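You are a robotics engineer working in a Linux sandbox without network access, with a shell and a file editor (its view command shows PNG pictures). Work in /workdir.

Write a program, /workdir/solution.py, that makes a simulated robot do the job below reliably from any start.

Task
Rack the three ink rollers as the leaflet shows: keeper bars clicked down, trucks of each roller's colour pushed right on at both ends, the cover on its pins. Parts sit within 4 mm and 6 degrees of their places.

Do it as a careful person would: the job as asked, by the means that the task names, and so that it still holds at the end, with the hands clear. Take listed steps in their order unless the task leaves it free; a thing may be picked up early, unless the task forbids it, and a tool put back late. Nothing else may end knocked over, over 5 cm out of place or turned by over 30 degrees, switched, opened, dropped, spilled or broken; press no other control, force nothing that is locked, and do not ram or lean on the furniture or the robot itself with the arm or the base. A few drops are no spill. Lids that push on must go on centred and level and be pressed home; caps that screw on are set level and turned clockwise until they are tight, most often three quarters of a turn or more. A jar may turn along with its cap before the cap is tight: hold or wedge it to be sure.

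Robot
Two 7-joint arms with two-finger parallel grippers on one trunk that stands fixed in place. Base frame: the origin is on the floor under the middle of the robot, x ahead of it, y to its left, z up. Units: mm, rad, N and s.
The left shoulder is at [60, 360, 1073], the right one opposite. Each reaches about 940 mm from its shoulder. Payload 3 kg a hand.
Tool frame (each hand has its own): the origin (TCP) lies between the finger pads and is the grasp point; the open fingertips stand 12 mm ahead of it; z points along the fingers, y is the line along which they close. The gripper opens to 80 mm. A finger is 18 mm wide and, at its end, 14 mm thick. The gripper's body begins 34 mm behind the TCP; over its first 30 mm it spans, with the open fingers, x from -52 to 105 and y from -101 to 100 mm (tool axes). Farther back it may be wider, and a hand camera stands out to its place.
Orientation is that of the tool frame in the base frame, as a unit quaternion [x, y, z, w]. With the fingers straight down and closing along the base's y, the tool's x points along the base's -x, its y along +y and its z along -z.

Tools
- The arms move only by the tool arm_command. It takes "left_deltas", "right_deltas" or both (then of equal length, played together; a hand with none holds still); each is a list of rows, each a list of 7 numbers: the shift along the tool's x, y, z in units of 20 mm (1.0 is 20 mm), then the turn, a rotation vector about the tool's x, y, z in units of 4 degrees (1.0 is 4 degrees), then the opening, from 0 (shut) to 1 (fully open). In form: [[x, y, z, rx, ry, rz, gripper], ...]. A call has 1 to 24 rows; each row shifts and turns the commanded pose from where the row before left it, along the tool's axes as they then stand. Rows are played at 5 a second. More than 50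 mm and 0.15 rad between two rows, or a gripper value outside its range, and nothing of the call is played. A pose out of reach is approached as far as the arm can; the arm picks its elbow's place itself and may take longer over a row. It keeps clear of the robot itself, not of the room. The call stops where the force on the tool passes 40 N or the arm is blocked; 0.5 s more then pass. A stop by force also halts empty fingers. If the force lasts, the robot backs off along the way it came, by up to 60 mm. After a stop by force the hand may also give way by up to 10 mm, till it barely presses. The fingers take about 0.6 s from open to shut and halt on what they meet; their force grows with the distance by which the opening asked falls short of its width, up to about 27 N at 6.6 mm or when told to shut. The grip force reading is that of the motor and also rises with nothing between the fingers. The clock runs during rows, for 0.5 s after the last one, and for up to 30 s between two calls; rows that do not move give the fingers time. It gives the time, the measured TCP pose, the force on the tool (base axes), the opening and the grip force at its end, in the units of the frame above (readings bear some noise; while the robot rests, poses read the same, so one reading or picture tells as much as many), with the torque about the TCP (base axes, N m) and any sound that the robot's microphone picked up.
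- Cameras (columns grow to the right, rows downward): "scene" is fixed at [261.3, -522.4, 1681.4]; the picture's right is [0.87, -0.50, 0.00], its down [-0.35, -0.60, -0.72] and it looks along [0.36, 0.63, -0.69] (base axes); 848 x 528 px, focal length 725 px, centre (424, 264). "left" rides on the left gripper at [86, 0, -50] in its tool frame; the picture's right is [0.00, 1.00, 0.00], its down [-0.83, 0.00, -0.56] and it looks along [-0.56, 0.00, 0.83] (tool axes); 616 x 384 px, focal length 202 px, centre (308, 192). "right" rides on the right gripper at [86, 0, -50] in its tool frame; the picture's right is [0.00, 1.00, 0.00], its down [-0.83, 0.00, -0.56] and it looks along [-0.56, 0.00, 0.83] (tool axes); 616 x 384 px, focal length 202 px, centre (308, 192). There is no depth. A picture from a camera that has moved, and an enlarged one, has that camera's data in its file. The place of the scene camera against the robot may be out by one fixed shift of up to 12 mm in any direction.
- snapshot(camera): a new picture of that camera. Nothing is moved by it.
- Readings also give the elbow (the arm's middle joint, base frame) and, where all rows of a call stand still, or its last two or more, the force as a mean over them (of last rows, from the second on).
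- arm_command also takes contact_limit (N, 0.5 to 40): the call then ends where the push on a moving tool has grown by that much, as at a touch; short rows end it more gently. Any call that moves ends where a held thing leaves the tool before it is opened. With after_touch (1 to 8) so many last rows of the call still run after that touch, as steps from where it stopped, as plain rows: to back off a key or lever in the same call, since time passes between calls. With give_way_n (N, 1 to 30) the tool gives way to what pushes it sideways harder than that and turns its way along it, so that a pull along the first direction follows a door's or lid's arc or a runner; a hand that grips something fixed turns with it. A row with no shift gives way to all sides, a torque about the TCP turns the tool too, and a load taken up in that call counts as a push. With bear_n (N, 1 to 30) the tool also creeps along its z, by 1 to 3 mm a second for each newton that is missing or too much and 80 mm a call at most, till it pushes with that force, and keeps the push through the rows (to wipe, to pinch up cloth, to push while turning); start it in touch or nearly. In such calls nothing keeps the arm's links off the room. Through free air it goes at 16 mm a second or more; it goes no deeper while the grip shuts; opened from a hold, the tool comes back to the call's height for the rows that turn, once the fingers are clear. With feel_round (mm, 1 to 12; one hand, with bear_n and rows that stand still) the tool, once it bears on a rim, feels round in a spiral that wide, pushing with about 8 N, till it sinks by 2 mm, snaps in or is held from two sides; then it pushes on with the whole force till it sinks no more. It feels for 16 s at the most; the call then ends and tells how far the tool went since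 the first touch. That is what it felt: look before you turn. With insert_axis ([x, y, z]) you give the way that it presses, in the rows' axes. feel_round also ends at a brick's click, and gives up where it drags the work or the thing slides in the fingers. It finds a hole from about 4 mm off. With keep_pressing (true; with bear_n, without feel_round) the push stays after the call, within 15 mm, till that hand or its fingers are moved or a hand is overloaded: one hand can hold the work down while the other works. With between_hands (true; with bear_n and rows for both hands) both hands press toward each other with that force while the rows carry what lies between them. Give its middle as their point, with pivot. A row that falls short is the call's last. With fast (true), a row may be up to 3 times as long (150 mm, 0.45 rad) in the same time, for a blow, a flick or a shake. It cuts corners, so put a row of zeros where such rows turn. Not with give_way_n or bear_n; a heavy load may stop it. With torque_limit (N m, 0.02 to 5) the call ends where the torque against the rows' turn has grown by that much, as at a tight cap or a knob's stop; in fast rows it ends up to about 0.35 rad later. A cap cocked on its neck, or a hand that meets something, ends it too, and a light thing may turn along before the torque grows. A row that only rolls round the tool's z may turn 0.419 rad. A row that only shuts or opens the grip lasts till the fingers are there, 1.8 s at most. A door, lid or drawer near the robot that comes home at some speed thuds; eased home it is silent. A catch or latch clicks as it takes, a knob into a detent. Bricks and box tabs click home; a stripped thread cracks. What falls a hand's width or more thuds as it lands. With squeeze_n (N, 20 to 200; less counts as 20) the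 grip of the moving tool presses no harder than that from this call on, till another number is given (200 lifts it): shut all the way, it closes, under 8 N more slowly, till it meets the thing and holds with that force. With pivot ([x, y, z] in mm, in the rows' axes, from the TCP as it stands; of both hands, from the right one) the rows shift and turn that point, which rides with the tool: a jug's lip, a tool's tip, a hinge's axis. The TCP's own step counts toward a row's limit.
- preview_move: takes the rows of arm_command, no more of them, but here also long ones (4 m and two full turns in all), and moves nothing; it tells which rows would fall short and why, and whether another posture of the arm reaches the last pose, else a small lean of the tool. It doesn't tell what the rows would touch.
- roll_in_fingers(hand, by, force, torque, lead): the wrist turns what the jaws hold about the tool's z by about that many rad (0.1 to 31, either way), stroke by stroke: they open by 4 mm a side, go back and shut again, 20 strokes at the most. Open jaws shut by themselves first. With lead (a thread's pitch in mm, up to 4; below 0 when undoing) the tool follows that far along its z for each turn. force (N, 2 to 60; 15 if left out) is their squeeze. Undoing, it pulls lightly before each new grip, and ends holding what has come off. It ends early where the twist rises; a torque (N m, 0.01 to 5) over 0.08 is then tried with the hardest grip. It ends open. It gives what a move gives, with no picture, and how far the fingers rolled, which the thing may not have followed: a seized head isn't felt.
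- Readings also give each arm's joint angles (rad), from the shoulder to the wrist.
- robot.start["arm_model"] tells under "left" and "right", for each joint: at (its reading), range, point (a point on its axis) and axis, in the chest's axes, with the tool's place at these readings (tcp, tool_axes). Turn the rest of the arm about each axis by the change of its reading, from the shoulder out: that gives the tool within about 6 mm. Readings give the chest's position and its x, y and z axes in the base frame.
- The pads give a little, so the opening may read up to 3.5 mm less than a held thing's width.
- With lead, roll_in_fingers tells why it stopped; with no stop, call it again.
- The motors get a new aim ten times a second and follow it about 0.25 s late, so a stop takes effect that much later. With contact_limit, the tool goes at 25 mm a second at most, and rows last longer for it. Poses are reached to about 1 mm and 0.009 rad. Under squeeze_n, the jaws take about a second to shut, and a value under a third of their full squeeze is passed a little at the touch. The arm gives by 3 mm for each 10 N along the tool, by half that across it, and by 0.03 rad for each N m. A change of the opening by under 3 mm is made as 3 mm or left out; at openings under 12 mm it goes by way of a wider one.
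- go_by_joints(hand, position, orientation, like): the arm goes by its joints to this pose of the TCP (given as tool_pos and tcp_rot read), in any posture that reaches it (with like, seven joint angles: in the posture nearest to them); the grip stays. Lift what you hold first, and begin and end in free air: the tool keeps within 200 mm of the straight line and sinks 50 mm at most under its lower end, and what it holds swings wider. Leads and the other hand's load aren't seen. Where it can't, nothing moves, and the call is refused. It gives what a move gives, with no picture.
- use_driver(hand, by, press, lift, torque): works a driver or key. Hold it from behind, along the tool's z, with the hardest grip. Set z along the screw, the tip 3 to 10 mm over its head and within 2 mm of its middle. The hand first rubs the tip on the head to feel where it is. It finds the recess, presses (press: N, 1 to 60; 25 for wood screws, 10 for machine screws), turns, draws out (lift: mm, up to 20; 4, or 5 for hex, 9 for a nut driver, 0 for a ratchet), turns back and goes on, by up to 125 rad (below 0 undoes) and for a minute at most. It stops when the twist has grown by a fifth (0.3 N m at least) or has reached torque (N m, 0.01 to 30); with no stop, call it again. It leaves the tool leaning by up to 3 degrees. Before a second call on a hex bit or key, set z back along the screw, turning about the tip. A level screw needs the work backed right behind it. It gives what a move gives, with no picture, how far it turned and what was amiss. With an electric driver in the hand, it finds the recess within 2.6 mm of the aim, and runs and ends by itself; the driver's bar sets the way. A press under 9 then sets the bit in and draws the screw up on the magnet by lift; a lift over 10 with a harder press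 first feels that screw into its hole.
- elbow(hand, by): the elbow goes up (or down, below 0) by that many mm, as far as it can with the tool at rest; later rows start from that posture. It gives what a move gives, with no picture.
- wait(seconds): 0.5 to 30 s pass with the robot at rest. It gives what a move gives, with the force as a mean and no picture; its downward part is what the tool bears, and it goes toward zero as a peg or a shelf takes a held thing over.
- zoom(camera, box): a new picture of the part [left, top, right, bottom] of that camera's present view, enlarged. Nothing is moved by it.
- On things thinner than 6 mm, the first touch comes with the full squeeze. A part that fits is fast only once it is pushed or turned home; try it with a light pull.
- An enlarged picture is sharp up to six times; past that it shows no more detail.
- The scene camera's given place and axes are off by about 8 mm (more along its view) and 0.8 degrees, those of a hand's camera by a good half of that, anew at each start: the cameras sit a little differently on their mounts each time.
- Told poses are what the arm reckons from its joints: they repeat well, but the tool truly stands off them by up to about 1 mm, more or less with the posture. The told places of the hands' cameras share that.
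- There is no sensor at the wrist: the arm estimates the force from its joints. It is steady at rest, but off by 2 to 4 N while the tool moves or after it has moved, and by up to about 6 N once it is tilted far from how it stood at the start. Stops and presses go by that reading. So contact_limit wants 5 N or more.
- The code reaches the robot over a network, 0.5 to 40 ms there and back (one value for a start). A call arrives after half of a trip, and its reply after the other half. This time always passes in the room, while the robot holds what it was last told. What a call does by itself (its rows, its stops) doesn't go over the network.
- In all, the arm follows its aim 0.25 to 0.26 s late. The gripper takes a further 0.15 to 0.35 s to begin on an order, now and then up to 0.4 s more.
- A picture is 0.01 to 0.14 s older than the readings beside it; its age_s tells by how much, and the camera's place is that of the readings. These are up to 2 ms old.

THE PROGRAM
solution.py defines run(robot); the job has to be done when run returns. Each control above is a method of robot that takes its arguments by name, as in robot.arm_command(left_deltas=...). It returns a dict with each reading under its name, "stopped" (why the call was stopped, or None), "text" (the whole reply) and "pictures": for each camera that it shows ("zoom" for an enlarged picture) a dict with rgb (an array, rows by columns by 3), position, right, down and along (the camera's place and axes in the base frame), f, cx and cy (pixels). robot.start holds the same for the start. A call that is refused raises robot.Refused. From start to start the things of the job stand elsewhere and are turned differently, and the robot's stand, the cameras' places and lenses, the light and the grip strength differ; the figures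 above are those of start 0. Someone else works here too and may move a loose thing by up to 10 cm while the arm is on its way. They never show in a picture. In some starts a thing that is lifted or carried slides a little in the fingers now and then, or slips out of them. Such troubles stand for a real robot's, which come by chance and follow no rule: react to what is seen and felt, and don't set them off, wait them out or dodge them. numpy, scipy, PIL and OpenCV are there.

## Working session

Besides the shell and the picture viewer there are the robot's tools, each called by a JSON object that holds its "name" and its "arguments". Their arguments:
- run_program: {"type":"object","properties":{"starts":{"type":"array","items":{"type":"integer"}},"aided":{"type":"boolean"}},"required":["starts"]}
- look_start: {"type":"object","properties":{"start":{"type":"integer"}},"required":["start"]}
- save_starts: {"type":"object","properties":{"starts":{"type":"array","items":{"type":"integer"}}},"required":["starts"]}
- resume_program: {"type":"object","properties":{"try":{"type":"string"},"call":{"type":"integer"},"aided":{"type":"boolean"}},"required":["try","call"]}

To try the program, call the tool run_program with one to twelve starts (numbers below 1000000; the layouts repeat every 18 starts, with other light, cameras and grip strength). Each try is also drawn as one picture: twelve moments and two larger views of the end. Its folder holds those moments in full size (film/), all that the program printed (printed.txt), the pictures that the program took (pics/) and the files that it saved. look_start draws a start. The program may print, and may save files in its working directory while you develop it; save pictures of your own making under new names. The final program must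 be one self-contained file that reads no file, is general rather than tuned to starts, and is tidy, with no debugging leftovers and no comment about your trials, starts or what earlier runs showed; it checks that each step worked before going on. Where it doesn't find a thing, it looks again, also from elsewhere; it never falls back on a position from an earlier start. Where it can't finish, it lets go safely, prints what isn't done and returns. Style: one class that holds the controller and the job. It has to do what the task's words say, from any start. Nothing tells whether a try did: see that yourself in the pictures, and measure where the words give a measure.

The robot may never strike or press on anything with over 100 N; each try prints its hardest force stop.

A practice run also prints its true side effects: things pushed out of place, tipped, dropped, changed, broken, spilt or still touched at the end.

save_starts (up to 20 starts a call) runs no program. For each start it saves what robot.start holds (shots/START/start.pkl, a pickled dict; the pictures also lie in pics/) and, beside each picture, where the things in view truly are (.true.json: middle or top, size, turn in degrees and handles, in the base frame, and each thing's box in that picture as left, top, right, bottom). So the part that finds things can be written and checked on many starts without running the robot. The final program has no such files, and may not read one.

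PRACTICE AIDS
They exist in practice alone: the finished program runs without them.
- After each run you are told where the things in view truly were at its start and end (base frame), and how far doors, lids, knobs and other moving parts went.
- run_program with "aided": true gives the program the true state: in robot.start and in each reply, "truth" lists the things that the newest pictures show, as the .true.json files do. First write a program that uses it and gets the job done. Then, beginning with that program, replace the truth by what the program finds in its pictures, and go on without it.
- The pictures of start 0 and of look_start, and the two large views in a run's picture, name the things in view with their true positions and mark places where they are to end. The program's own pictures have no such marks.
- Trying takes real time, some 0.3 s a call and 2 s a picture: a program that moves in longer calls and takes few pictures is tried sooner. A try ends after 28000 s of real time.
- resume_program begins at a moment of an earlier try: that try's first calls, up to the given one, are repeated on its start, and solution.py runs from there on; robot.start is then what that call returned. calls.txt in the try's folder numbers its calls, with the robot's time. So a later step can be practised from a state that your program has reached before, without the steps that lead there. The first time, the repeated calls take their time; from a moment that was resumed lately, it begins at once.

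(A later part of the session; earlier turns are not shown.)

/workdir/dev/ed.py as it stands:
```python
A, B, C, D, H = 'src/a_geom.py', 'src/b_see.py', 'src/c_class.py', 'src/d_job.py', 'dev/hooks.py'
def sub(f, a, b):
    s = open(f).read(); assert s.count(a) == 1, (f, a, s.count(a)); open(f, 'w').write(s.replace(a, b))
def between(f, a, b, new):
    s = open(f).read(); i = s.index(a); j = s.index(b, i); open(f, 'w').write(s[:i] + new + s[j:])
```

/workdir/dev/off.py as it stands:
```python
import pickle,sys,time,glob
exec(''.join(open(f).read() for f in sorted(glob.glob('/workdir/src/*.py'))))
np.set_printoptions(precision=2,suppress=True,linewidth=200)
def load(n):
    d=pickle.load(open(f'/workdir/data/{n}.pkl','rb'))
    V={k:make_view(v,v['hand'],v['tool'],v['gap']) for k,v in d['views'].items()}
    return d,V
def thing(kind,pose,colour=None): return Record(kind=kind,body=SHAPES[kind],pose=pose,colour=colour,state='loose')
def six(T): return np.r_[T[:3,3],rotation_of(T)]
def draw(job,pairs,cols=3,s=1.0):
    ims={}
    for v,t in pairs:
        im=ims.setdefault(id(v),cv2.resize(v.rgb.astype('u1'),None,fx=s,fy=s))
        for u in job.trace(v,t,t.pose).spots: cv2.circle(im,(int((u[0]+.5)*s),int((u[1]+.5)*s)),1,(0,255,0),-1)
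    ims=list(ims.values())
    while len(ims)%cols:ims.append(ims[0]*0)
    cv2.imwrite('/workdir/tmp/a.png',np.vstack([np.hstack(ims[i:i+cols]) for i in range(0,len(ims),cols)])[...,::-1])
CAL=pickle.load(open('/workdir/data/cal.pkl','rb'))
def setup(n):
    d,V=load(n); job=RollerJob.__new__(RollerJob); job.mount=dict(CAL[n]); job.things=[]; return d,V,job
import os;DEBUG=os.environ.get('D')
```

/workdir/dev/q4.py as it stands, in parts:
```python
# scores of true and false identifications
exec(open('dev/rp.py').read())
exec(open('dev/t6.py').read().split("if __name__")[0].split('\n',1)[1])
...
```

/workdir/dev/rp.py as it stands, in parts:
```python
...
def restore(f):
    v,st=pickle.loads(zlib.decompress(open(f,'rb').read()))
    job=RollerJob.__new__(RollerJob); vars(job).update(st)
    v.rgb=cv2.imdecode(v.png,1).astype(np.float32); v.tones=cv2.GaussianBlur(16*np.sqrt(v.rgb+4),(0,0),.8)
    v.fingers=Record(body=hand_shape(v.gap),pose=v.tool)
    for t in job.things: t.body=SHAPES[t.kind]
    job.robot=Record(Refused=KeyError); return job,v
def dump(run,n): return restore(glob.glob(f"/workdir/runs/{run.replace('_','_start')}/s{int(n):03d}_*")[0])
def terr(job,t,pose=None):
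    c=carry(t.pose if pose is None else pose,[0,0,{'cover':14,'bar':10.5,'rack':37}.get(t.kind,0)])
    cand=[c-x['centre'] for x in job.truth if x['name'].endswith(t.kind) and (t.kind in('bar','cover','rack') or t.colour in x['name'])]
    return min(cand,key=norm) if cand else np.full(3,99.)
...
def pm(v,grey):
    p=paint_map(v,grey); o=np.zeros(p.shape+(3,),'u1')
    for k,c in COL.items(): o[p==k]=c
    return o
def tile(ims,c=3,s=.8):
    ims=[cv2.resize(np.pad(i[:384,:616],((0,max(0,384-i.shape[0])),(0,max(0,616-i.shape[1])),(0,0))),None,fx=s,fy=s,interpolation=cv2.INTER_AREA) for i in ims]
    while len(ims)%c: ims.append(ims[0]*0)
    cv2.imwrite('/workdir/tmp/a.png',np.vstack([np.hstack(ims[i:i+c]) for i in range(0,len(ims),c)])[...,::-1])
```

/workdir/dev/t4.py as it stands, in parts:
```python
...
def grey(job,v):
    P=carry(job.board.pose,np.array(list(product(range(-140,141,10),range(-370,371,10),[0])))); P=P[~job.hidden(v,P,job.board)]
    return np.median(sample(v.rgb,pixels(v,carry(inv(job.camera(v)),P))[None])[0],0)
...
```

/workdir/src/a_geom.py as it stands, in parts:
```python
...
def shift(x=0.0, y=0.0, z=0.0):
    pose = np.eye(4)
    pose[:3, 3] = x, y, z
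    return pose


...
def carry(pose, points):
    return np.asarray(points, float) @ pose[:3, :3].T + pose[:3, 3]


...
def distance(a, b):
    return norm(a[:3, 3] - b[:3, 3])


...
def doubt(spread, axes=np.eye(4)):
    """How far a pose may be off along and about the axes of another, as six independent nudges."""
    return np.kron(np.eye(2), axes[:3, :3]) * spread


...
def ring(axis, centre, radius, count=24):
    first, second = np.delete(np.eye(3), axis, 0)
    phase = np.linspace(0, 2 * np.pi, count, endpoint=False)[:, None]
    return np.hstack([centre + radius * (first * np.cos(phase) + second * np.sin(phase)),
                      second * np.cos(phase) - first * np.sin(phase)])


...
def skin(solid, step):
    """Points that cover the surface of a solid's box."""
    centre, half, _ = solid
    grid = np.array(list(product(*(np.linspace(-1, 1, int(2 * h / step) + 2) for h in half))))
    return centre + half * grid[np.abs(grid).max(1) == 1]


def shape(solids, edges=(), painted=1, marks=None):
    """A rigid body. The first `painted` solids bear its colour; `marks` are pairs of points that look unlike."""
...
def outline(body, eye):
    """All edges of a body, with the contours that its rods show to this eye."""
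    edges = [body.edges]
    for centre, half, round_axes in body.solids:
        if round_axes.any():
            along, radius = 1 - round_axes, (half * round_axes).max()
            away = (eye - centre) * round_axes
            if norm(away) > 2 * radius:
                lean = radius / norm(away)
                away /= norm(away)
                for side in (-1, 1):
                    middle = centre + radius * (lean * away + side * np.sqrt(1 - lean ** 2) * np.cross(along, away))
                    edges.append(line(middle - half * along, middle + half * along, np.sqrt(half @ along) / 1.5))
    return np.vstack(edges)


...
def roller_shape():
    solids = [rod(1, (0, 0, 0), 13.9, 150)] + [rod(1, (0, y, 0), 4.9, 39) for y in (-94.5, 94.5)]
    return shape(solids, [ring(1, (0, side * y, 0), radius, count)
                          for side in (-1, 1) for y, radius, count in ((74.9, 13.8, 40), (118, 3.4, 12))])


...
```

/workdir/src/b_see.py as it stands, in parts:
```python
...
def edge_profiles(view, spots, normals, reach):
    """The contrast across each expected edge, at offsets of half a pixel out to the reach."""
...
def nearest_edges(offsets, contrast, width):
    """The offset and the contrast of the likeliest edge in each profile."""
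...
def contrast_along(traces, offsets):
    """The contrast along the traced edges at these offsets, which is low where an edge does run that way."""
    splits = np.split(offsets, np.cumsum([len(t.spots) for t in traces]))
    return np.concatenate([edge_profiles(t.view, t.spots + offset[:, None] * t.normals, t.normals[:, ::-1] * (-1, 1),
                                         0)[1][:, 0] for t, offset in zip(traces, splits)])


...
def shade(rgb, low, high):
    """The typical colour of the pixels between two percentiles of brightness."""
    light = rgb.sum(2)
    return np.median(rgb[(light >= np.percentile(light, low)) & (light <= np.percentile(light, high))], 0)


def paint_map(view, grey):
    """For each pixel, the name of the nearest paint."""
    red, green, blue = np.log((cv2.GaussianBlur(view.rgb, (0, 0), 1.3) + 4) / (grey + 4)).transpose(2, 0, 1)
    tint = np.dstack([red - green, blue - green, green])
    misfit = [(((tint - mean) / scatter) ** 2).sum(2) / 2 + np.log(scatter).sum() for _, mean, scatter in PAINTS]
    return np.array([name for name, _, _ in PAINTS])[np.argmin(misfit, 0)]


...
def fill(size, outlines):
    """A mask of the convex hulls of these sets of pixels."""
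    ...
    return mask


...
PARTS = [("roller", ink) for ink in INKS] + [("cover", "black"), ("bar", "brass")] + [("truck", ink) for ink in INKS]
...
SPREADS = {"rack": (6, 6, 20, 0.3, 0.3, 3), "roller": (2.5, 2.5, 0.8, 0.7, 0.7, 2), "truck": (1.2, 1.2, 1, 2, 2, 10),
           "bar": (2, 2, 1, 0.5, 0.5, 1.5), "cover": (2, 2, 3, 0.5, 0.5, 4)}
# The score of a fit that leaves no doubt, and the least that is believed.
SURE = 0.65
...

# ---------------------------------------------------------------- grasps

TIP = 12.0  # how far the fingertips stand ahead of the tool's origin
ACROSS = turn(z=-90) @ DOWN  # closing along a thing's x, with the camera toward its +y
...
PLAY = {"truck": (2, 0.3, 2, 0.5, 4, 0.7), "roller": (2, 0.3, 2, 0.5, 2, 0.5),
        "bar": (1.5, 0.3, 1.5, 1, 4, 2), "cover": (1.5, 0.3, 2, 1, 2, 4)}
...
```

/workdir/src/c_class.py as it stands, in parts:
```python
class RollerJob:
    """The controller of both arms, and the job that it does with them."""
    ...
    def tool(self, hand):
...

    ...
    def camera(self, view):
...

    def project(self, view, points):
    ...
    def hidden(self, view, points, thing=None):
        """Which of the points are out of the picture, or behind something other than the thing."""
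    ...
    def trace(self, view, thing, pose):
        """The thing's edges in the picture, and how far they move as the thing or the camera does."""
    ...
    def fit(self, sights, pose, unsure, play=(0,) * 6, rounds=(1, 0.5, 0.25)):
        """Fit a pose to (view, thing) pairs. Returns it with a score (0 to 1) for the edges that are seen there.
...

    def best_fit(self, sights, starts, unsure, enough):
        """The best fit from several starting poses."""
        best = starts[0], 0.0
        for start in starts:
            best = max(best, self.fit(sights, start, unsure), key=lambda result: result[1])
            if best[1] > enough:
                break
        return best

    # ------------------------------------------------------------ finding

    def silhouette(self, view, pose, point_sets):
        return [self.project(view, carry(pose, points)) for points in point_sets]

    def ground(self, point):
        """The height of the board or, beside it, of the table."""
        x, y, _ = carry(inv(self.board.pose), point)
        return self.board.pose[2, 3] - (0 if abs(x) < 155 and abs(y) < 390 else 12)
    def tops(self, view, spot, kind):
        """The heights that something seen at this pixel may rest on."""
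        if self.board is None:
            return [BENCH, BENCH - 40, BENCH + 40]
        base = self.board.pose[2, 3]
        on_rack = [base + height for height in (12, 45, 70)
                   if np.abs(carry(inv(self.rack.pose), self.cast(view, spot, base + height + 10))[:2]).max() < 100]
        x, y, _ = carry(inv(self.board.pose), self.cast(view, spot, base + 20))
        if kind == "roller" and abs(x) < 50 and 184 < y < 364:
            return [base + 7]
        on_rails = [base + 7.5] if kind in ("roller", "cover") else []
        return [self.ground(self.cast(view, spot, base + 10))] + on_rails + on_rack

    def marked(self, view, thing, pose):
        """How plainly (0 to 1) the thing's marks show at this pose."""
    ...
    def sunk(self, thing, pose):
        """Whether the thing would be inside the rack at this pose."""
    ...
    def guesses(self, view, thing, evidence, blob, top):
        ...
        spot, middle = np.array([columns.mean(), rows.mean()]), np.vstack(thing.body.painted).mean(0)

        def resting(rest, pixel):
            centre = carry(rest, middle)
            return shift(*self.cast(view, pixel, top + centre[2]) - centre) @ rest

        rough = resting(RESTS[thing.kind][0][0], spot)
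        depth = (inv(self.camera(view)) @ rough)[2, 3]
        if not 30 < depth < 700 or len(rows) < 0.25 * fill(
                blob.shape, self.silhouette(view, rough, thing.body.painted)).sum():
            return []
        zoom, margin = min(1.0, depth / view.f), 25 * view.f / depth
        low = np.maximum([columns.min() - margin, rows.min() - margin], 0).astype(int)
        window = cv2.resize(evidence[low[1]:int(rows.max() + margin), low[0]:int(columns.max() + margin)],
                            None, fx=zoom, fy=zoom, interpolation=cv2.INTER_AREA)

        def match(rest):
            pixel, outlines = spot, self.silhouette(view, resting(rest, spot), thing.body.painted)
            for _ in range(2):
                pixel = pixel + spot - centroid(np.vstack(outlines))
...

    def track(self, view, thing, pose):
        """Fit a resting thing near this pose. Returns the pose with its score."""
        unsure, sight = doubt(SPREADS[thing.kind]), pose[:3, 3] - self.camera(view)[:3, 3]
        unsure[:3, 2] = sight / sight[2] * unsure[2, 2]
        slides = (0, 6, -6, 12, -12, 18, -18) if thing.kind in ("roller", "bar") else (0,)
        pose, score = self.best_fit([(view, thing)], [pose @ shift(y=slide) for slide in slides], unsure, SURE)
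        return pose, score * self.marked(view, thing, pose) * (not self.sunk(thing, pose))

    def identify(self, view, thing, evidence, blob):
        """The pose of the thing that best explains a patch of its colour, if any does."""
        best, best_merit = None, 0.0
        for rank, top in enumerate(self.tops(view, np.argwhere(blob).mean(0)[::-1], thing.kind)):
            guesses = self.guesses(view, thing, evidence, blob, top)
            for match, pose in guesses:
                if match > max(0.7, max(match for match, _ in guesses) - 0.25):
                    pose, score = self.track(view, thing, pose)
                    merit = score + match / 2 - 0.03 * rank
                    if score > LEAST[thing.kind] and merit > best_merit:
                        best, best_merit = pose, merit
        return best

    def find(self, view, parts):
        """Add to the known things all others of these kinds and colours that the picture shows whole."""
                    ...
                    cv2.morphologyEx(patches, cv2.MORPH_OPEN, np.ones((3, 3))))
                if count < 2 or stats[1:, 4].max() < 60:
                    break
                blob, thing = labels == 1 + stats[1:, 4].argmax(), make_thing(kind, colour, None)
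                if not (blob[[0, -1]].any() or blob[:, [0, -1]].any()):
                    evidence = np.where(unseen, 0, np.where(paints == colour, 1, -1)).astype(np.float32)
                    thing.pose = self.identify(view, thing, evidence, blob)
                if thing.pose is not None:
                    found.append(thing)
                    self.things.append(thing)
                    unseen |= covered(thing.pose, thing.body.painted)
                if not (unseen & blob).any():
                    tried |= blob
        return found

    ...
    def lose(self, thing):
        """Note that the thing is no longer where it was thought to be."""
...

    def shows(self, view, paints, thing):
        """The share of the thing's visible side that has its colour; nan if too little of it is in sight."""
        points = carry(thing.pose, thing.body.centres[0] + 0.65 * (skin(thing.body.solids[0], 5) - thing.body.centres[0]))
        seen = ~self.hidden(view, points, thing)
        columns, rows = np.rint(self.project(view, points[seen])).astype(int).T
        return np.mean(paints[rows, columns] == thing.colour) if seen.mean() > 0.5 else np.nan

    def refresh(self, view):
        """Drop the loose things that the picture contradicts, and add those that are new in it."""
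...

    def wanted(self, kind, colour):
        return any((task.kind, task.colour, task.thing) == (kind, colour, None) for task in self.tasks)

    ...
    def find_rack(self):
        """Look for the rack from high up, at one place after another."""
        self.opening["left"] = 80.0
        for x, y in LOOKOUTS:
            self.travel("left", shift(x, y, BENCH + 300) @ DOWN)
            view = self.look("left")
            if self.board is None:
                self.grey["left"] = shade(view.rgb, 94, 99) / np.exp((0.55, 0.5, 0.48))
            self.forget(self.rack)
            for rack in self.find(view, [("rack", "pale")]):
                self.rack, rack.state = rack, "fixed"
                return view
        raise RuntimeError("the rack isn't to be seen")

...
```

```bash
cd /workdir; cat > dev/q5.py <<'EOF'
import pickle,numpy as np
o=sum((pickle.load(open(f'tmp/q{k}.pkl','rb')) for k in (0,1)),[])
for kind in('roller','bar','truck','cover'):
  for near in (1,0):
    r=[x for x in o if x[1]==kind and (x[5]<200)==near]
    g=np.array([x[3] for x in r if x[4]<6]); m=[x for x in r if 6<=x[4]<14]; b=sorted([x for x in r if x[4]>=14],key=lambda x:-x[3])
    if len(g): print(kind,'near' if near else 'far',len(g),'good 2/5/10/50',np.percentile(g,[2,5,10,50]).round(2),'area',np.percentile([x[6] for x in r if x[4]<6],[1,50,99]).round(1))
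    print('   mid',[(x[0],round(float(x[3]),2),round(x[4])) for x in m][:8])
    print('   bad',len(b),[(x[0],x[2][:3],round(float(x[3]),2),round(x[4]),round(float(x[6]),1)) for x in b[:9]])
EOF
python3 dev/q5.py
```

```text
roller near 29 good 2/5/10/50 [0.43 0.45 0.48 0.61] area [0.8 0.9 1. ]
   mid [('71/s025', 0.54, 8)]
   bad 0 []
roller far 87 good 2/5/10/50 [0.45 0.47 0.5  0.59] area [0.7 1.  1.1]
   mid []
   bad 0 []
bar near 24 good 2/5/10/50 [0.41 0.47 0.52 0.76] area [0.8 1.  1.1]
   mid [('71/s004', 0.15, 10)]
   bad 1 [('70/s004', 'bra', 0.1, 21, 1.2)]
bar far 236 good 2/5/10/50 [0.31 0.4  0.45 0.66] area [0.5 0.8 1.4]
   mid [('20R0', 0.64, 6), ('20Rf0', 0.73, 6), ('32R0', 0.53, 6), ('32Rf0', 0.48, 7), ('34L0', 0.26, 8), ('34R0', 0.66, 6), ('34Rf0', 0.28, 13), ('34Rf0', 0.68, 7)]
   bad 4 [('34R0', 'bra', 0.44, 17, 0.7), ('22R1', 'bra', 0.36, 63, 0.7), ('25R1', 'bra', 0.26, 56, 0.7), ('35R1', 'bra', 0.15, 36, 0.6)]
truck near 33 good 2/5/10/50 [0.68 0.76 0.79 0.86] area [0.6 1.  1. ]
   mid []
   bad 0 []
truck far 432 good 2/5/10/50 [0.37 0.49 0.52 0.71] area [0.5 0.9 1.2]
   mid [('18wide', 0.51, 12), ('30wide', 0.27, 7), ('30Rf0', 0.37, 7), ('27Rf0', 0.35, 10)]
   bad 25 [('54/s075', 'bla', 0.71, 528, 2.6), ('54/s073', 'bla', 0.55, 473, 5.6), ('54/s075', 'bla', 0.55, 473, 5.4), ('54/s075', 'bla', 0.52, 473, 4.6), ('54/s073', 'bla', 0.48, 474, 4.9), ('71/s021', 'bla', 0.47, 187, 0.8), ('54/s075', 'red', 0.47, 685, 3.4), ('54/s073', 'bla', 0.44, 525, 2.3), ('71/s102', 'bla', 0.43, 167, 0.7)]
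cover near 2 good 2/5/10/50 [0.8 0.8 0.8 0.8] area [0.7 0.7 0.7]
   mid []
   bad 5 [('60/s004', 'bla', 0.2, 197, 0.6), ('54/s033', 'bla', 0.13, 143, 0.8), ('71/s081', 'bla', 0.13, 186, 0.7), ('54/s033', 'bla', 0.12, 171, 0.6), ('60/s029', 'bla', 0.1, 180, 0.8)]
cover far 30 good 2/5/10/50 [0.51 0.52 0.58 0.74] area [0.6 0.7 0.8]
   mid []
   bad 28 [('32Lf0', 'bla', 0.42, 156, 0.7), ('18L0', 'bla', 0.17, 140, 0.8), ('34L2', 'bla', 0.15, 168, 0.7), ('20L0', 'bla', 0.15, 140, 0.8), ('54/s020', 'bla', 0.15, 177, 0.6), ('54/s073', 'bla', 0.15, 236, 2.3), ('70/s002', 'bla', 0.15, 180, 0.7), ('26Lf0', 'bla', 0.15, 169, 0.7), ('33Lf0', 'bla', 0.14, 186, 0.7)]
```

```bash
cd /workdir; cat >> dev/rp.py <<'EOF'
def marks(job,v,t,pose=None,s=1):
    pose=t.pose if pose is None else pose
    tr=job.trace(v,t,pose); o,c=edge_profiles(v,tr.spots,tr.normals,5); f,pk=nearest_edges(o,c,np.full(len(c),1.5))
    sc=norm(tr.by_camera[:,:3],axis=1).mean(); ok=(contrast_along([tr],f)<pk/2)&(np.abs(f)<np.clip(sc/4,1,2))
    im=cv2.resize(v.rgb.astype('u1'),None,fx=s,fy=s)
    for u,k in zip(tr.spots,ok): cv2.circle(im,(int((u[0]+.5)*s),int((u[1]+.5)*s)),1,(0,255,0) if k else (255,0,255),-1)
    return im
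def label(im,txt): cv2.putText(im,txt,(4,16),0,.55,(255,255,0),2); return im
EOF
cat > /tmp/v.py <<'EOF'
exec(open('dev/rp.py').read())
o=sum((pickle.load(open(f'tmp/q{k}.pkl','rb')) for k in (0,1)),[])
r=sorted([x for x in o if x[1]=='roller' and x[5]<200 and '/' in x[0]],key=lambda x:x[3])
ims=[]
for x in r[:4]+[y for y in r if y[4]>6][:1]+[('71/s021','truck','black')]:
    job,v=dump('018_'+x[0][:2],x[0][-3:]); job.things=[t for t in job.things if t.state!='loose']
    t=[t for t in job.find(v,[(x[1],x[2])])][0]
    ims.append(label(marks(job,v,t),f'{x[0]} {terr(job,t).round(1)}'))
tile(ims,3,1)
EOF
python3 /tmp/v.py
```

```text
(no output)
```

View /workdir/tmp/a.png

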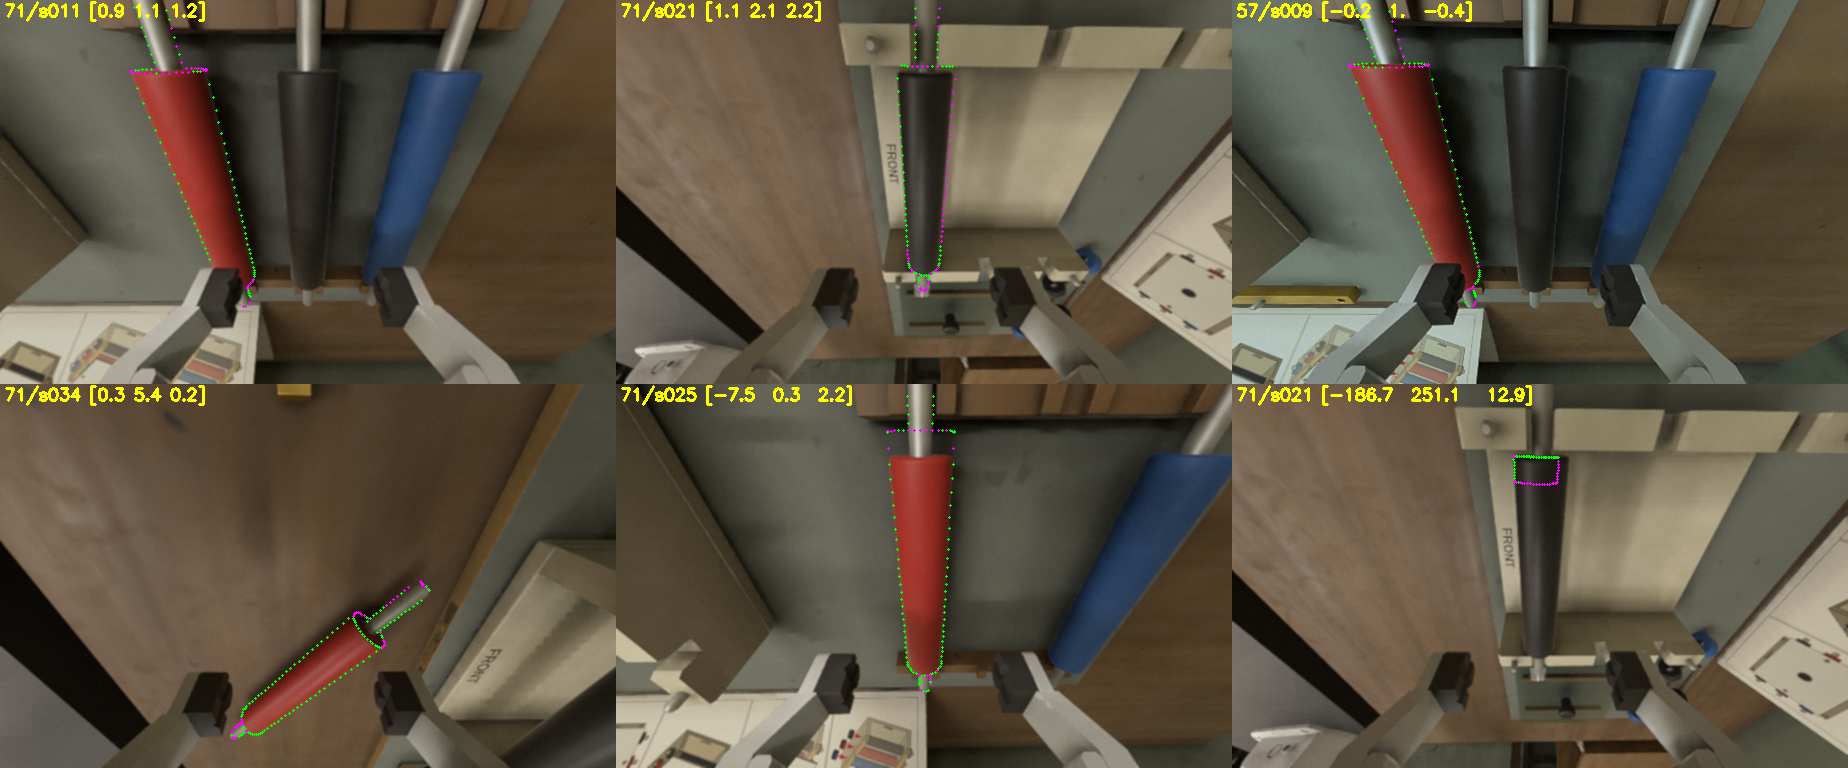

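```bash
cd /workdir; cat > /tmp/v.py <<'EOF'
exec(open('dev/rp.py').read())
job,v=dump('018_71',25); job.things=[t for t in job.things if t.state!='loose']
_f=RollerJob.fit; ims=[]
def f(s,sg,p,u,*a,**k):
    r=_f(s,sg,p,u,*a,**k); t=sg[0][1]; print(terr(s,t,p).round(1),'->',terr(s,t,r[0]).round(1),round(r[1],2),r[0][2,1].round(3)); 
    if len(ims)<6: ims.append(cv2.resize(marks(s,v,t,r[0],2)[:768,300:916],None,fx=1,fy=1)[:384])
    return r
RollerJob.fit=f
job.find(v,[('roller','red')]); tile(ims,3,.8)
EOF
python3 /tmp/v.py
```

```text
[12.1  2.   1.1] -> [14.6  0.2  1.8] 0.04 -0.012
[6.1 1.8 1.1] -> [0.6 0.2 1. ] 0.36 -0.01
[18.1  2.2  1.1] -> [19.7  0.2  1.6] 0.1 -0.004
[0.1 1.6 1.1] -> [0.6 0.2 0.7] 0.4 -0.009
[24.1  2.4  1.1] -> [23.8  0.2  1.2] 0.08 0.005
[-5.9  1.4  1.1] -> [-7.5  0.3  2.2] 0.54 -0.028
[30.1  2.6  1.1] -> [27.6  0.2  1.2] 0.07 0.01
```

View /workdir/tmp/a.png

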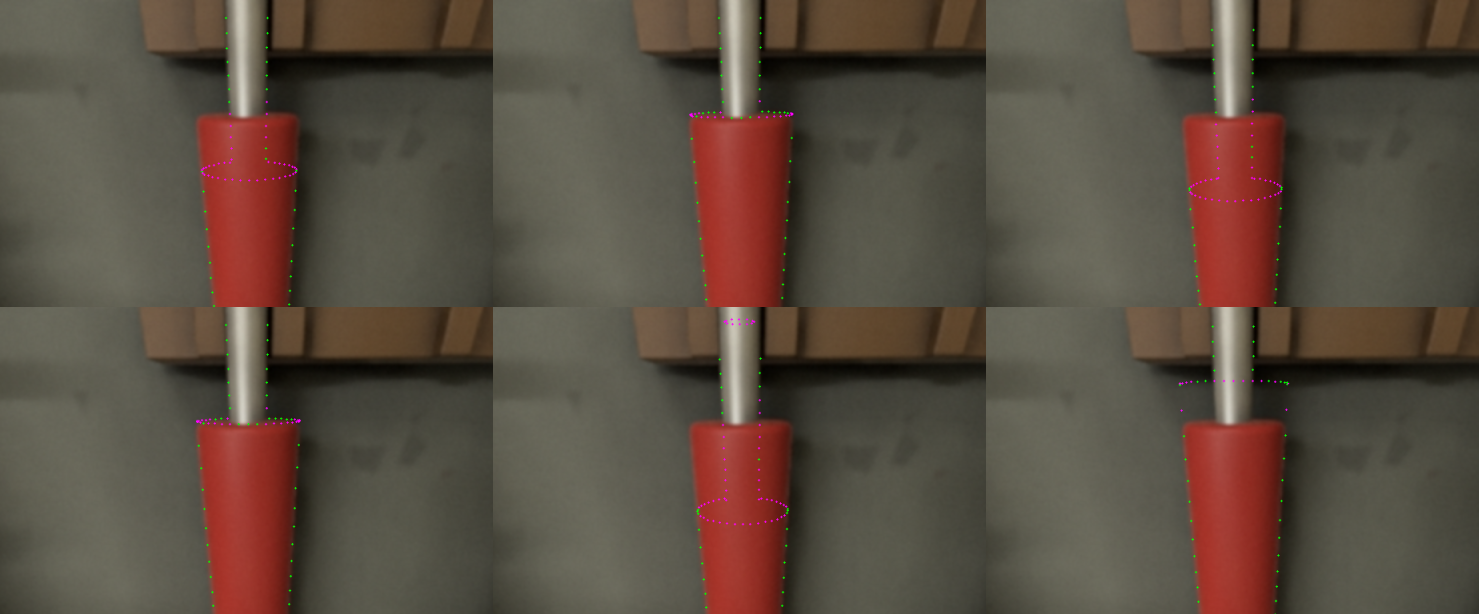

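```bash
cd /workdir; cat > /tmp/e3.py <<'EOF'
exec(open('dev/ed.py').read())
sub(A, '''    """All edges of a body, with the contours that its rods show to this eye."""
    edges = [body.edges]
''', '''    """The edges that a body shows to this eye, with the contours of its rods."""
    points, sight = body.edges[:, :3], eye - body.edges[:, :3]
    sight /= norm(sight, axis=1, keepdims=True)
    plain = np.abs((sight * body.edges[:, 3:]).sum(1)) < 0.9
    if body.rounds[0, 2]:  # the near rim of a round end doesn't show from the side
        facing = sight[:, 1] * np.sign(points[:, 1])
        plain &= (facing < 0) | (facing > 0.25) | ((sight * points)[:, ::2].sum(1) < 0)
    edges = [body.edges[plain]]
''')
EOF
python3 /tmp/e3.py; python3 /tmp/v.py
cat > dev/q1.py <<'EOF'
exec(open('dev/rp.py').read())
rng=np.random.default_rng(0); out=[]
for f in sorted(glob.glob('runs/018_*/s*_*.pkl'))[int(sys.argv[1])::2]:
    tag=f.split('_')[-1][:-4]; job,v=restore(f)
    if 'start57' in f and int(f.split('/s')[-1][:3])>22 or tag=='fail': continue
    eye=job.camera(v)[:3,3]
    if tag=='held': T=[(job.held,doubt(PLAY[job.held.kind],v.tool))]
    elif tag=='rack': T=[(job.rack,doubt((3,3,.7,.05,.05,1.5)))]
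    elif tag=='seat':
        t=min([t for t in job.things if t.state=='seated'],key=lambda t:norm(t.pose[:3,3]-v.tool[:3,3])); T=[(t,doubt((0.7, 2, 0.5, 1, 1, 1) if t.kind in ("roller", "truck") else (1, 1, 1.5, 0.7, 0.7, 0.7),t.pose))]
    else:
        job.refresh(v); T=[(t,doubt(SPREADS[t.kind])) for t in job.things if t.state=='loose' and norm(terr(job,t))<14 and job.hidden(v,carry(t.pose,t.body.edges[:,:3]),t).mean()<.5]
    for t,U in T:
        if tag=='rack' and job.held and norm(terr(job,job.held))>4: continue
        base=shift(*-terr(job,t))@t.pose
        for k in range(6):
            off=np.zeros(3) if k==0 else (base[:3,1]*rng.choice([-1,1])*rng.uniform(5,20) if k<3 else rng.normal(size=3)*[12,12,1])
            p,s=job.fit([(v,t)],shift(*off)@base,U)
            out.append((f[14:-4],tag if tag!='see' else 'see' if norm(eye-base[:3,3])<210 else 'far',t.kind,t.colour,k,norm(terr(job,t,p)),s,terr(job,t,p)))
pickle.dump(out,open(f'tmp/q{sys.argv[1]}.pkl','wb'))
EOF
cat > dev/q2.py <<'EOF'
import pickle,numpy as np
o=sum((pickle.load(open(f'tmp/q{k}.pkl','rb')) for k in (0,1)),[])
for key in sorted({x[1:3] for x in o}):
    r=[x for x in o if x[1:3]==key]; g=sorted([x for x in r if x[4]==0],key=lambda x:x[6]); b=sorted([x for x in r if x[5]>5],key=lambda x:-x[6])
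    print(*key,len(g),'good med %.2f'%np.median([x[6] for x in g]),*[f'{x[0][:7]}:{x[6]:.2f}' for x in g[:3]],'| bad',len(b),*[f'{x[0][:7]}:{x[6]:.2f}/{x[5]:.0f}' for x in b[:4]])
EOF
sed -i 's/^LEAST = .*/LEAST = {"rack": 0.5, "roller": 0.35, "truck": 0.45, "bar": 0.3, "cover": 0.45}/' src/b_see.py
export OMP_NUM_THREADS=1; time (python3 dev/q1.py 0 & python3 dev/q1.py 1; wait); python3 dev/q2.py
```

```text
[12.1  2.   1.1] -> [10.7  0.2  1.4] 0.06 -0.008
[6.1 1.8 1.1] -> [1.  0.2 1. ] 0.56 0.002
[18.1  2.2  1.1] -> [16.8  0.2  1.5] 0.06 -0.007
[0.1 1.6 1.1] -> [0.9 0.2 0.7] 0.47 0.003
[24.1  2.4  1.1] -> [22.6  0.2  1.3] 0.03 -0.001
[-5.9  1.4  1.1] -> [-7.6  0.3  2.1] 0.49 -0.03
[30.1  2.6  1.1] -> [28.4  0.3  0.6] 0.02 0.016
far bar 32 good med 0.69 70/s028:0.34 71/s002:0.45 71/s003:0.45 | bad 128 71/s056:0.54/6 71/s067:0.54/6 71/s069:0.53/5 71/s056:0.52/6
far cover 10 good med 0.75 71/s021:0.34 54/s020:0.51 71/s009:0.51 | bad 37 71/s009:0.61/6 71/s009:0.56/17 71/s009:0.51/10 54/s020:0.42/14
far roller 21 good med 0.62 54/s019:0.43 71/s003:0.49 54/s003:0.51 | bad 81 57/s007:0.73/8 70/s006:0.69/10 70/s006:0.67/7 70/s006:0.58/7
far truck 64 good med 0.78 71/s009:0.40 70/s001:0.46 71/s009:0.54 | bad 269 71/s105:0.93/6 60/s024:0.80/6 54/s020:0.78/5 54/s020:0.73/6
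held bar 18 good med 0.79 71/s073:0.37 71/s062:0.52 71/s007:0.54 | bad 85 70/s005:0.50/9 71/s058:0.44/6 71/s062:0.44/7 57/s008:0.43/5
held cover 1 good med 0.55 54/s077:0.55 | bad 5 54/s077:0.36/13 54/s077:0.24/15 54/s077:0.16/6 54/s077:0.13/25
held roller 38 good med 0.53 71/s050:0.00 71/s033:0.02 71/s048:0.06 | bad 182 70/s016:1.00/16 71/s053:0.73/8 57/s019:0.71/8 71/s050:0.71/16
held truck 28 good med 0.95 54/s047:0.85 54/s035:0.85 60/s005:0.85 | bad 118 60/s043:0.46/6 60/s039:0.43/9 60/s036:0.41/10 60/s037:0.38/11
rack rack 38 good med 0.72 71/s095:0.52 71/s093:0.54 71/s100:0.54 | bad 136 54/s058:0.54/24 54/s058:0.42/17 54/s048:0.40/7 54/s076:0.38/10
seat bar 6 good med 0.74 71/s080:0.63 54/s027:0.72 60/s023:0.72 | bad 29 60/s027:0.39/6 60/s027:0.39/7 60/s023:0.32/6 60/s023:0.29/6
seat cover 1 good med 0.61 54/s078:0.61 | bad 5 54/s078:0.49/5 54/s078:0.18/22 54/s078:0.17/16 54/s078:0.13/8
seat roller 12 good med 0.76 71/s054:0.42 71/s041:0.54 54/s011:0.58 | bad 50 60/s013:0.73/7 57/s016:0.73/7 60/s009:0.73/5 57/s016:0.72/6
seat truck 12 good med 0.78 71/s087:0.61 71/s096:0.68 71/s101:0.71 | bad 45 54/s042:0.32/11 54/s068:0.21/13 54/s066:0.20/14 54/s037:0.19/13
see bar 29 good med 0.76 71/s006:0.51 71/s057:0.52 71/s009:0.57 | bad 119 54/s020:0.43/7 57/s005:0.42/13 57/s005:0.41/7 54/s028:0.40/7
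see cover 2 good med 0.77 54/s075:0.74 54/s073:0.80 | bad 6 54/s075:0.18/15 54/s073:0.17/9 54/s073:0.16/15 54/s075:0.12/7
see roller 33 good med 0.71 60/s006:0.38 60/s006:0.55 71/s034:0.56 | bad 109 60/s006:0.66/14 60/s006:0.66/14 57/s009:0.63/9 54/s008:0.57/15
see truck 37 good med 0.86 71/s089:0.74 60/s030:0.75 60/s004:0.76 | bad 160 60/s029:0.42/13 54/s043:0.32/13 60/s004:0.30/12 60/s030:0.28/15
real	1m18.231s
user	2m31.592s
sys	0m1.023s
```

```bash
cd /workdir; cat > /tmp/v.py <<'EOF'
exec(open('dev/rp.py').read())
ims=[]
for run,n,e in (('57',19,8),('71',53,8),('54',9,0),('60',13,7),('57',16,7),('60',6,14)):
    job,v=dump('018_'+run,n)
    if job.held: t=job.held; U=doubt(PLAY['roller'],v.tool)
    else:
        job.refresh(v); t=min([t for t in job.things if t.kind=='roller'],key=lambda t:norm(t.pose[:3,3]-v.tool[:3,3])); U=doubt((0.7, 2, 0.5, 1, 1, 1),t.pose)
    base=shift(*-terr(job,t))@t.pose
    rs=[job.fit([(v,t)],base@shift(y=s),U) for s in (0,6,-6,12,-12)]
    print(run,n,[(round(norm(terr(job,t,p))),round(float(s),2)) for p,s in rs])
    bad=max(rs,key=lambda r:r[1]*(norm(terr(job,t,r[0]))>5))
    ims.append(label(marks(job,v,t,bad[0] if e else rs[0][0]),f'{run} {n}'))
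tile(ims,3,1)
EOF
python3 /tmp/v.py
```

```text
57 19 [(1, 0.79), (6, 0.81), (6, 0.79), (11, 0.55), (13, 0.17)]
71 53 [(2, 0.68), (4, 0.44), (2, 0.66), (12, 0.58), (14, 0.02)]
54 9 [(2, 0.75), (8, 0.64), (10, 0.1), (13, 0.42), (11, 0.13)]
60 13 [(2, 0.9), (4, 0.81), (4, 0.63), (6, 0.77), (13, 0.15)]
57 16 [(2, 0.74), (5, 0.72), (4, 0.48), (7, 0.7), (14, 0.3)]
60 6 [(1, 0.54), (4, 0.28), (2, 0.51), (14, 0.33), (12, 0.31)]
```

View /workdir/tmp/a.png

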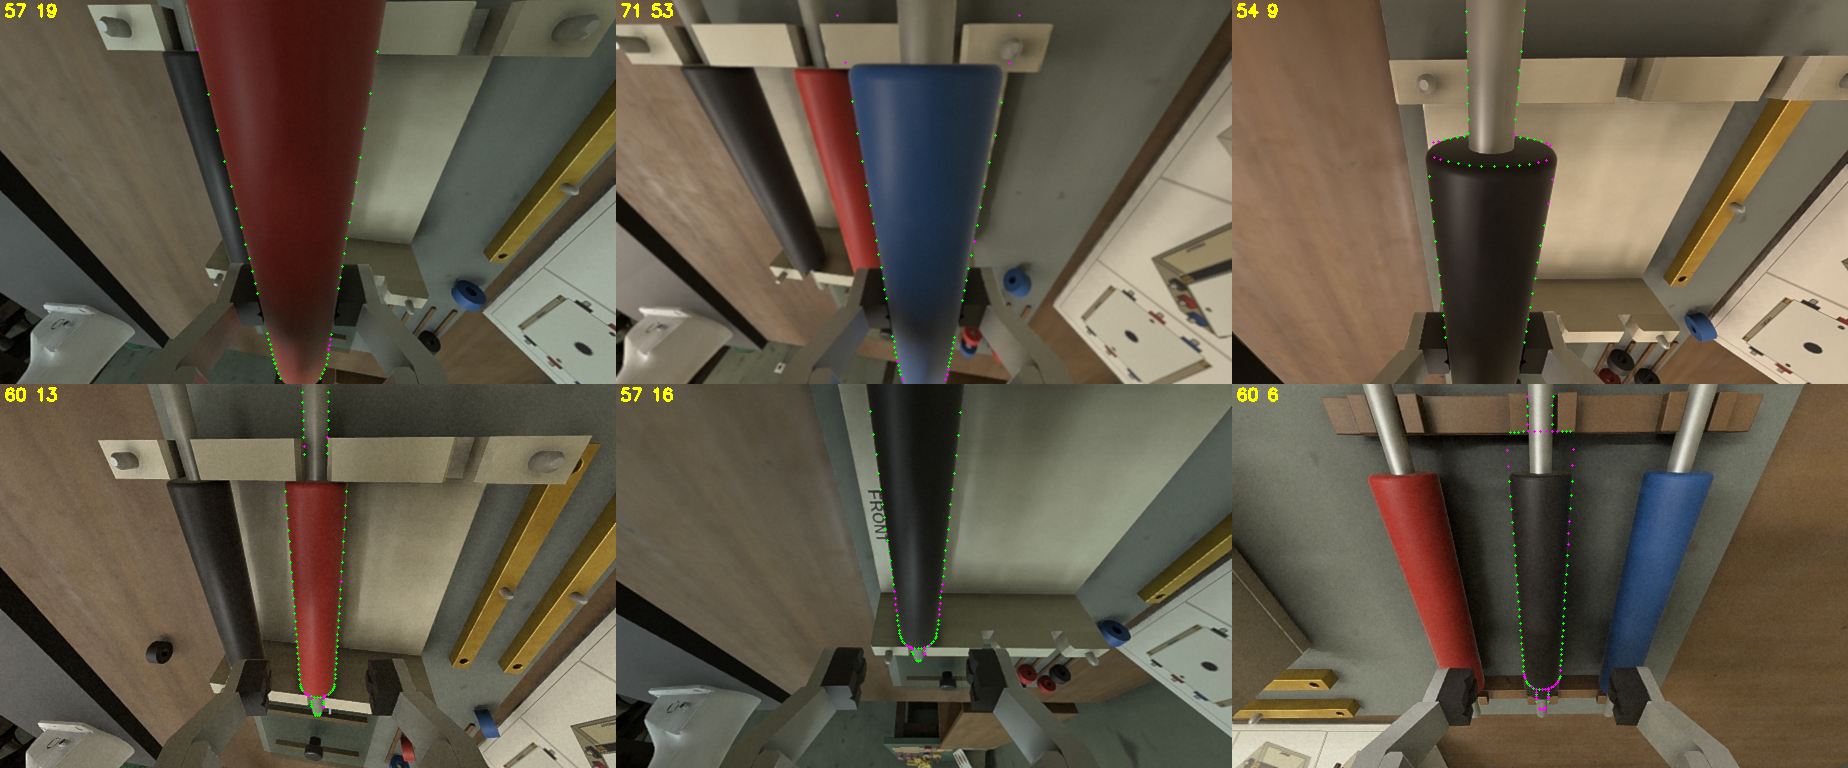

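```bash
cd /workdir; cat > /tmp/v.py <<'EOF'
exec(open('dev/rp.py').read())
ims=[]
for run,n,e in (('71',25,8),('60',6,14),('71',53,8),('54',9,0),('71',11,7),('60',12,7)):
    job,v=dump('018_'+run,n)
    if job.held: t=job.held; U=doubt(PLAY['roller'],v.tool)
    else:
        job.refresh(v); t=min([t for t in job.things if t.kind=='roller'],key=lambda t:norm(t.pose[:3,3]-v.tool[:3,3])); U=doubt(SPREADS['roller'])
    base=shift(*-terr(job,t))@t.pose
    p,s=job.fit([(v,t)],base,U); eye=carry(inv(p),job.camera(v)[:3,3]); c=job.project(v,carry(p,[[0,75*np.sign(eye[1]),0]]))[0]
    k=3 if job.held else 6; im=marks(job,v,t,p,k); x,y=(c*k).astype(int); y=max(y,150)
    ims.append(label(im[y-150:y+150,x-300:x+300].copy(),f'{run} {n} {s:.2f} {eye.round()}'))
tile(ims,3,.8)
EOF
python3 /tmp/v.py
```

```text
(no output)
```

View /workdir/tmp/a.png

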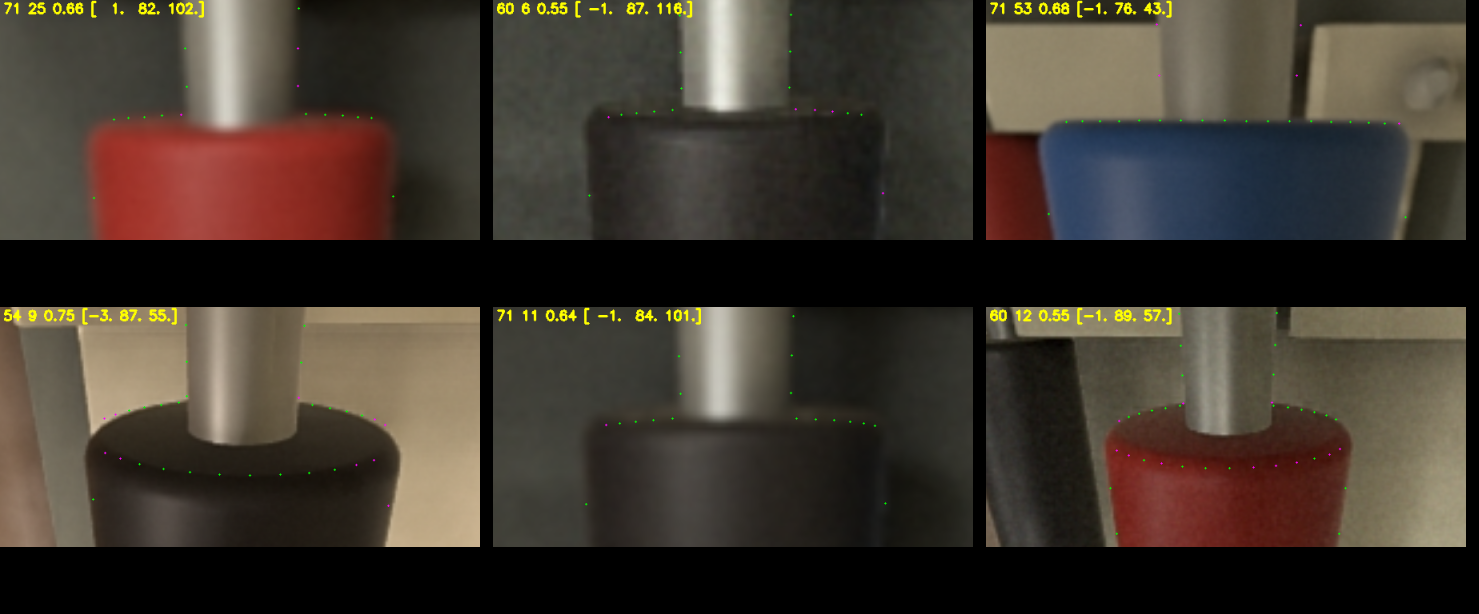

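```bash
cd /workdir; cat > /tmp/e4.py <<'EOF'
exec(open('dev/ed.py').read())
sub(A, '''        plain &= (facing < 0) | (facing > 0.25) | ((sight * points)[:, ::2].sum(1) < 0)
''', '''        rim = (norm(points[:, ::2], axis=1) > 10) & ((sight * points)[:, ::2].sum(1) > 0)
        plain &= ~rim | (facing < 0) | (facing > 0.45)
''')
sub(A, '''    return shape(solids, [ring(1, (0, side * y, 0), radius, count)
                          for side in (-1, 1) for y, radius, count in ((74.9, 13.8, 40), (118, 3.4, 12))])
''', '''    return shape(solids, [ring(1, (0, side * y, 0), radius, count) for side in (-1, 1)
                          for y, radius, count in ((74.8, 13.7, 40), (75, 4.9, 32), (118, 3.4, 12))])
''')
EOF
python3 /tmp/e4.py; sed -i 's/^    for t,U in T:/    for t,U in T:\n        if os.environ.get("K") and t.kind not in os.environ["K"]: continue/' dev/q1.py
export OMP_NUM_THREADS=1; time (K=roller,truck python3 dev/q1.py 0 & K=roller,truck python3 dev/q1.py 1; wait); python3 dev/q2.py
```

```text
far roller 21 good med 0.60 71/s003:0.40 54/s019:0.41 54/s003:0.49 | bad 76 70/s006:0.78/10 57/s007:0.75/8 57/s007:0.75/9 70/s006:0.75/8
far truck 64 good med 0.78 71/s009:0.38 70/s001:0.42 71/s009:0.54 | bad 266 71/s105:0.94/7 71/s105:0.91/5 54/s020:0.80/5 54/s020:0.79/5
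held roller 38 good med 0.64 71/s048:0.00 71/s050:0.00 71/s017:0.00 | bad 183 71/s053:0.78/16 71/s053:0.77/10 57/s019:0.75/6 57/s019:0.68/20
held truck 28 good med 0.95 54/s047:0.85 54/s035:0.85 60/s005:0.85 | bad 112 60/s043:0.48/6 60/s037:0.45/11 60/s035:0.41/5 60/s040:0.41/8
seat roller 12 good med 0.67 71/s054:0.47 71/s024:0.57 54/s015:0.58 | bad 47 54/s015:0.49/14 57/s016:0.45/9 57/s016:0.45/19 71/s054:0.38/6
seat truck 12 good med 0.78 71/s087:0.61 71/s096:0.68 71/s101:0.71 | bad 52 54/s037:0.28/14 54/s066:0.20/14 54/s070:0.19/12 54/s049:0.19/13
see roller 35 good med 0.73 71/s021:0.52 54/s020:0.54 71/s034:0.55 | bad 136 54/s008:0.46/15 54/s008:0.46/15 60/s006:0.45/14 60/s006:0.45/14
see truck 37 good med 0.86 60/s030:0.73 71/s089:0.74 60/s004:0.76 | bad 159 60/s029:0.88/14 60/s029:0.76/14 54/s043:0.41/8 60/s004:0.35/12
real	1m8.990s
user	2m13.063s
sys	0m0.866s
```

```bash
cd /workdir; cat > /tmp/e5.py <<'EOF'
exec(open('dev/ed.py').read())
between(C, "    def best_fit(", "    # ------------------------------------------------------------ finding", '''    def best_fit(self, sights, starts, unsure, enough=SURE, trust=lambda pose: 1.0):
        """The best fit from several starting poses, each score being weighed by the trust in its pose."""
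        best = starts[0], 0.0
        for start in starts:
            pose, score = self.fit(sights, start, unsure)
            if score > best[1]:
                best = max(best, (pose, score * trust(pose)), key=lambda result: result[1])
            if best[1] > enough:
                break
        return best

''')
between(C, "    def track(self", "    def identify(self", '''    def track(self, view, thing, pose):
        """Fit a resting thing near this pose. Returns the pose with its score."""
        def trust(fitted):
            in_sight = 1 - self.hidden(view, carry(fitted, thing.body.edges[:, :3]), thing).mean()
            return min(1.0, 2 * in_sight) * self.marked(view, thing, fitted) * (not self.sunk(thing, fitted))

        unsure, sight = doubt(SPREADS[thing.kind]), pose[:3, 3] - self.camera(view)[:3, 3]
        unsure[:3, 2] = sight / sight[2] * unsure[2, 2]
        slides = (0, 6, -6, 12, -12, 18, -18) if thing.kind in ("roller", "bar") else (0,)
        return self.best_fit([(view, thing)], [pose @ shift(y=slide) for slide in slides], unsure, trust=trust)

''')
sub(C, '''        if not 30 < depth < 700 or len(rows) < 0.25 * fill(
                blob.shape, self.silhouette(view, rough, thing.body.painted)).sum():
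            return []
''', '''        area = fill(blob.shape, self.silhouette(view, rough, thing.body.painted)).sum()
        if not 30 < depth < 700 or not 0.25 * area < len(rows) < (2.4 if thing.kind == "truck" else 5) * area:
            return []
''')
sub(C, '''                    found.append(thing)
''', '''                    found.append(thing)
                    self.clues = [clue for clue in self.clues if norm(clue - thing.pose[:3, 3]) > 30]
''')
between(C, "    def shows(self", "    def wanted(self", '''    def contradicts(self, view, paints, thing):
        """Whether the picture shows, from near by, that the thing isn't where it is thought to be."""
        centre = thing.body.centres[0]
        points = carry(thing.pose, centre + 0.65 * (skin(thing.body.solids[0], 5) - centre))
        seen = ~self.hidden(view, points, thing)
        columns, rows = np.rint(self.project(view, points[seen])).astype(int).T
        shown = paints[rows, columns]
        if seen.mean() < 0.5 or distance(thing.pose, self.camera(view)) > 240 or np.mean(shown == thing.colour) > 0.55:
            return False
        return np.isin(shown, ("red", "blue")).mean() > 0.7 or self.track(view, thing, thing.pose)[1] < FAIR

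    def refresh(self, view):
        """Drop the loose things that the picture contradicts, and add those that are new in it."""
        paints = paint_map(view, self.grey[view.hand])
        for thing in list(self.things):
            if thing.state == "loose" and self.contradicts(view, paints, thing):
                self.lose(thing)
        return self.find(view, [part for part in PARTS if self.wanted(*part)])

''')
between(B, "# The score of a fit that leaves", "\n\n# ---------------------------------------------------------------- grasps", '''# The scores of a fit that leaves no doubt, of one to act on, and of the poorest that counts as a sighting.
SURE, FAIR = 0.65, 0.5
LEAST = {"rack": 0.5, "roller": 0.35, "truck": 0.45, "bar": 0.3, "cover": 0.45}
''')
between(C, "            if self.board is None:\n                self.grey", "        raise RuntimeError(\"the rack isn't to be seen\")", '''            for light in (1, 1.2, 0.85, 1.4):
                self.grey["left"] = light * shade(view.rgb, 94, 99) / np.exp((0.55, 0.5, 0.48))
                for rack in self.find(view, [("rack", "pale")]):
                    self.rack, rack.state = rack, "fixed"
                    return view
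''')
EOF
python3 /tmp/e5.py; cat > /tmp/v.py <<'EOF'
exec(open('dev/rp.py').read())
ims=[]
_t=RollerJob.track
def t(s,v,th,p):
    r=_t(s,v,th,p); print('   ',th.kind,terr(s,th,p).round(1),'->',terr(s,th,r[0]).round(1),round(r[1],2),r[0][2,:3].round(1)); return r
RollerJob.track=t
for n in (8,64):
    job,v=dump('018_71',n); job.things=[t for t in job.things if t.state!='loose']
    f=job.find(v,[('bar','brass')]); print(n,[terr(job,t) for t in f])
    ims+= [marks(job,v,f[0]) if f else v.rgb.astype('u1'),pm(v,job.grey[v.hand])]
tile(ims,2,.8)
EOF
python3 /tmp/v.py
```

```text
    bar [ 6.6 13.2  4.6] -> [6.6 1.3 4.6] 0.25 [-0.  0.  1.]
    bar [10.2 14.7  1.1] -> [10.4  7.   1.8] 0.03 [-1. -0.  0.]
    bar [ 1.2 14.7  1.1] -> [ 1.4 -0.3  0.7] 0.67 [ 1. -0.  0.]
8 [array([ 1.36, -0.34,  0.73])]
    bar [-3.3 14.3  4.6] -> [-2.5 -0.4  5.3] 0.14 [-0.  0.  1.]
    bar [ 1.5 16.4  1.1] -> [ 1.3 -0.9  1.3] 0.7 [-1. -0.  0.]
    bar [-7.5 16.4  1.1] -> [-7.5 14.9  2. ] 0.01 [ 1. -0. -0.]
64 [array([ 1.33, -0.89,  1.26])]
```

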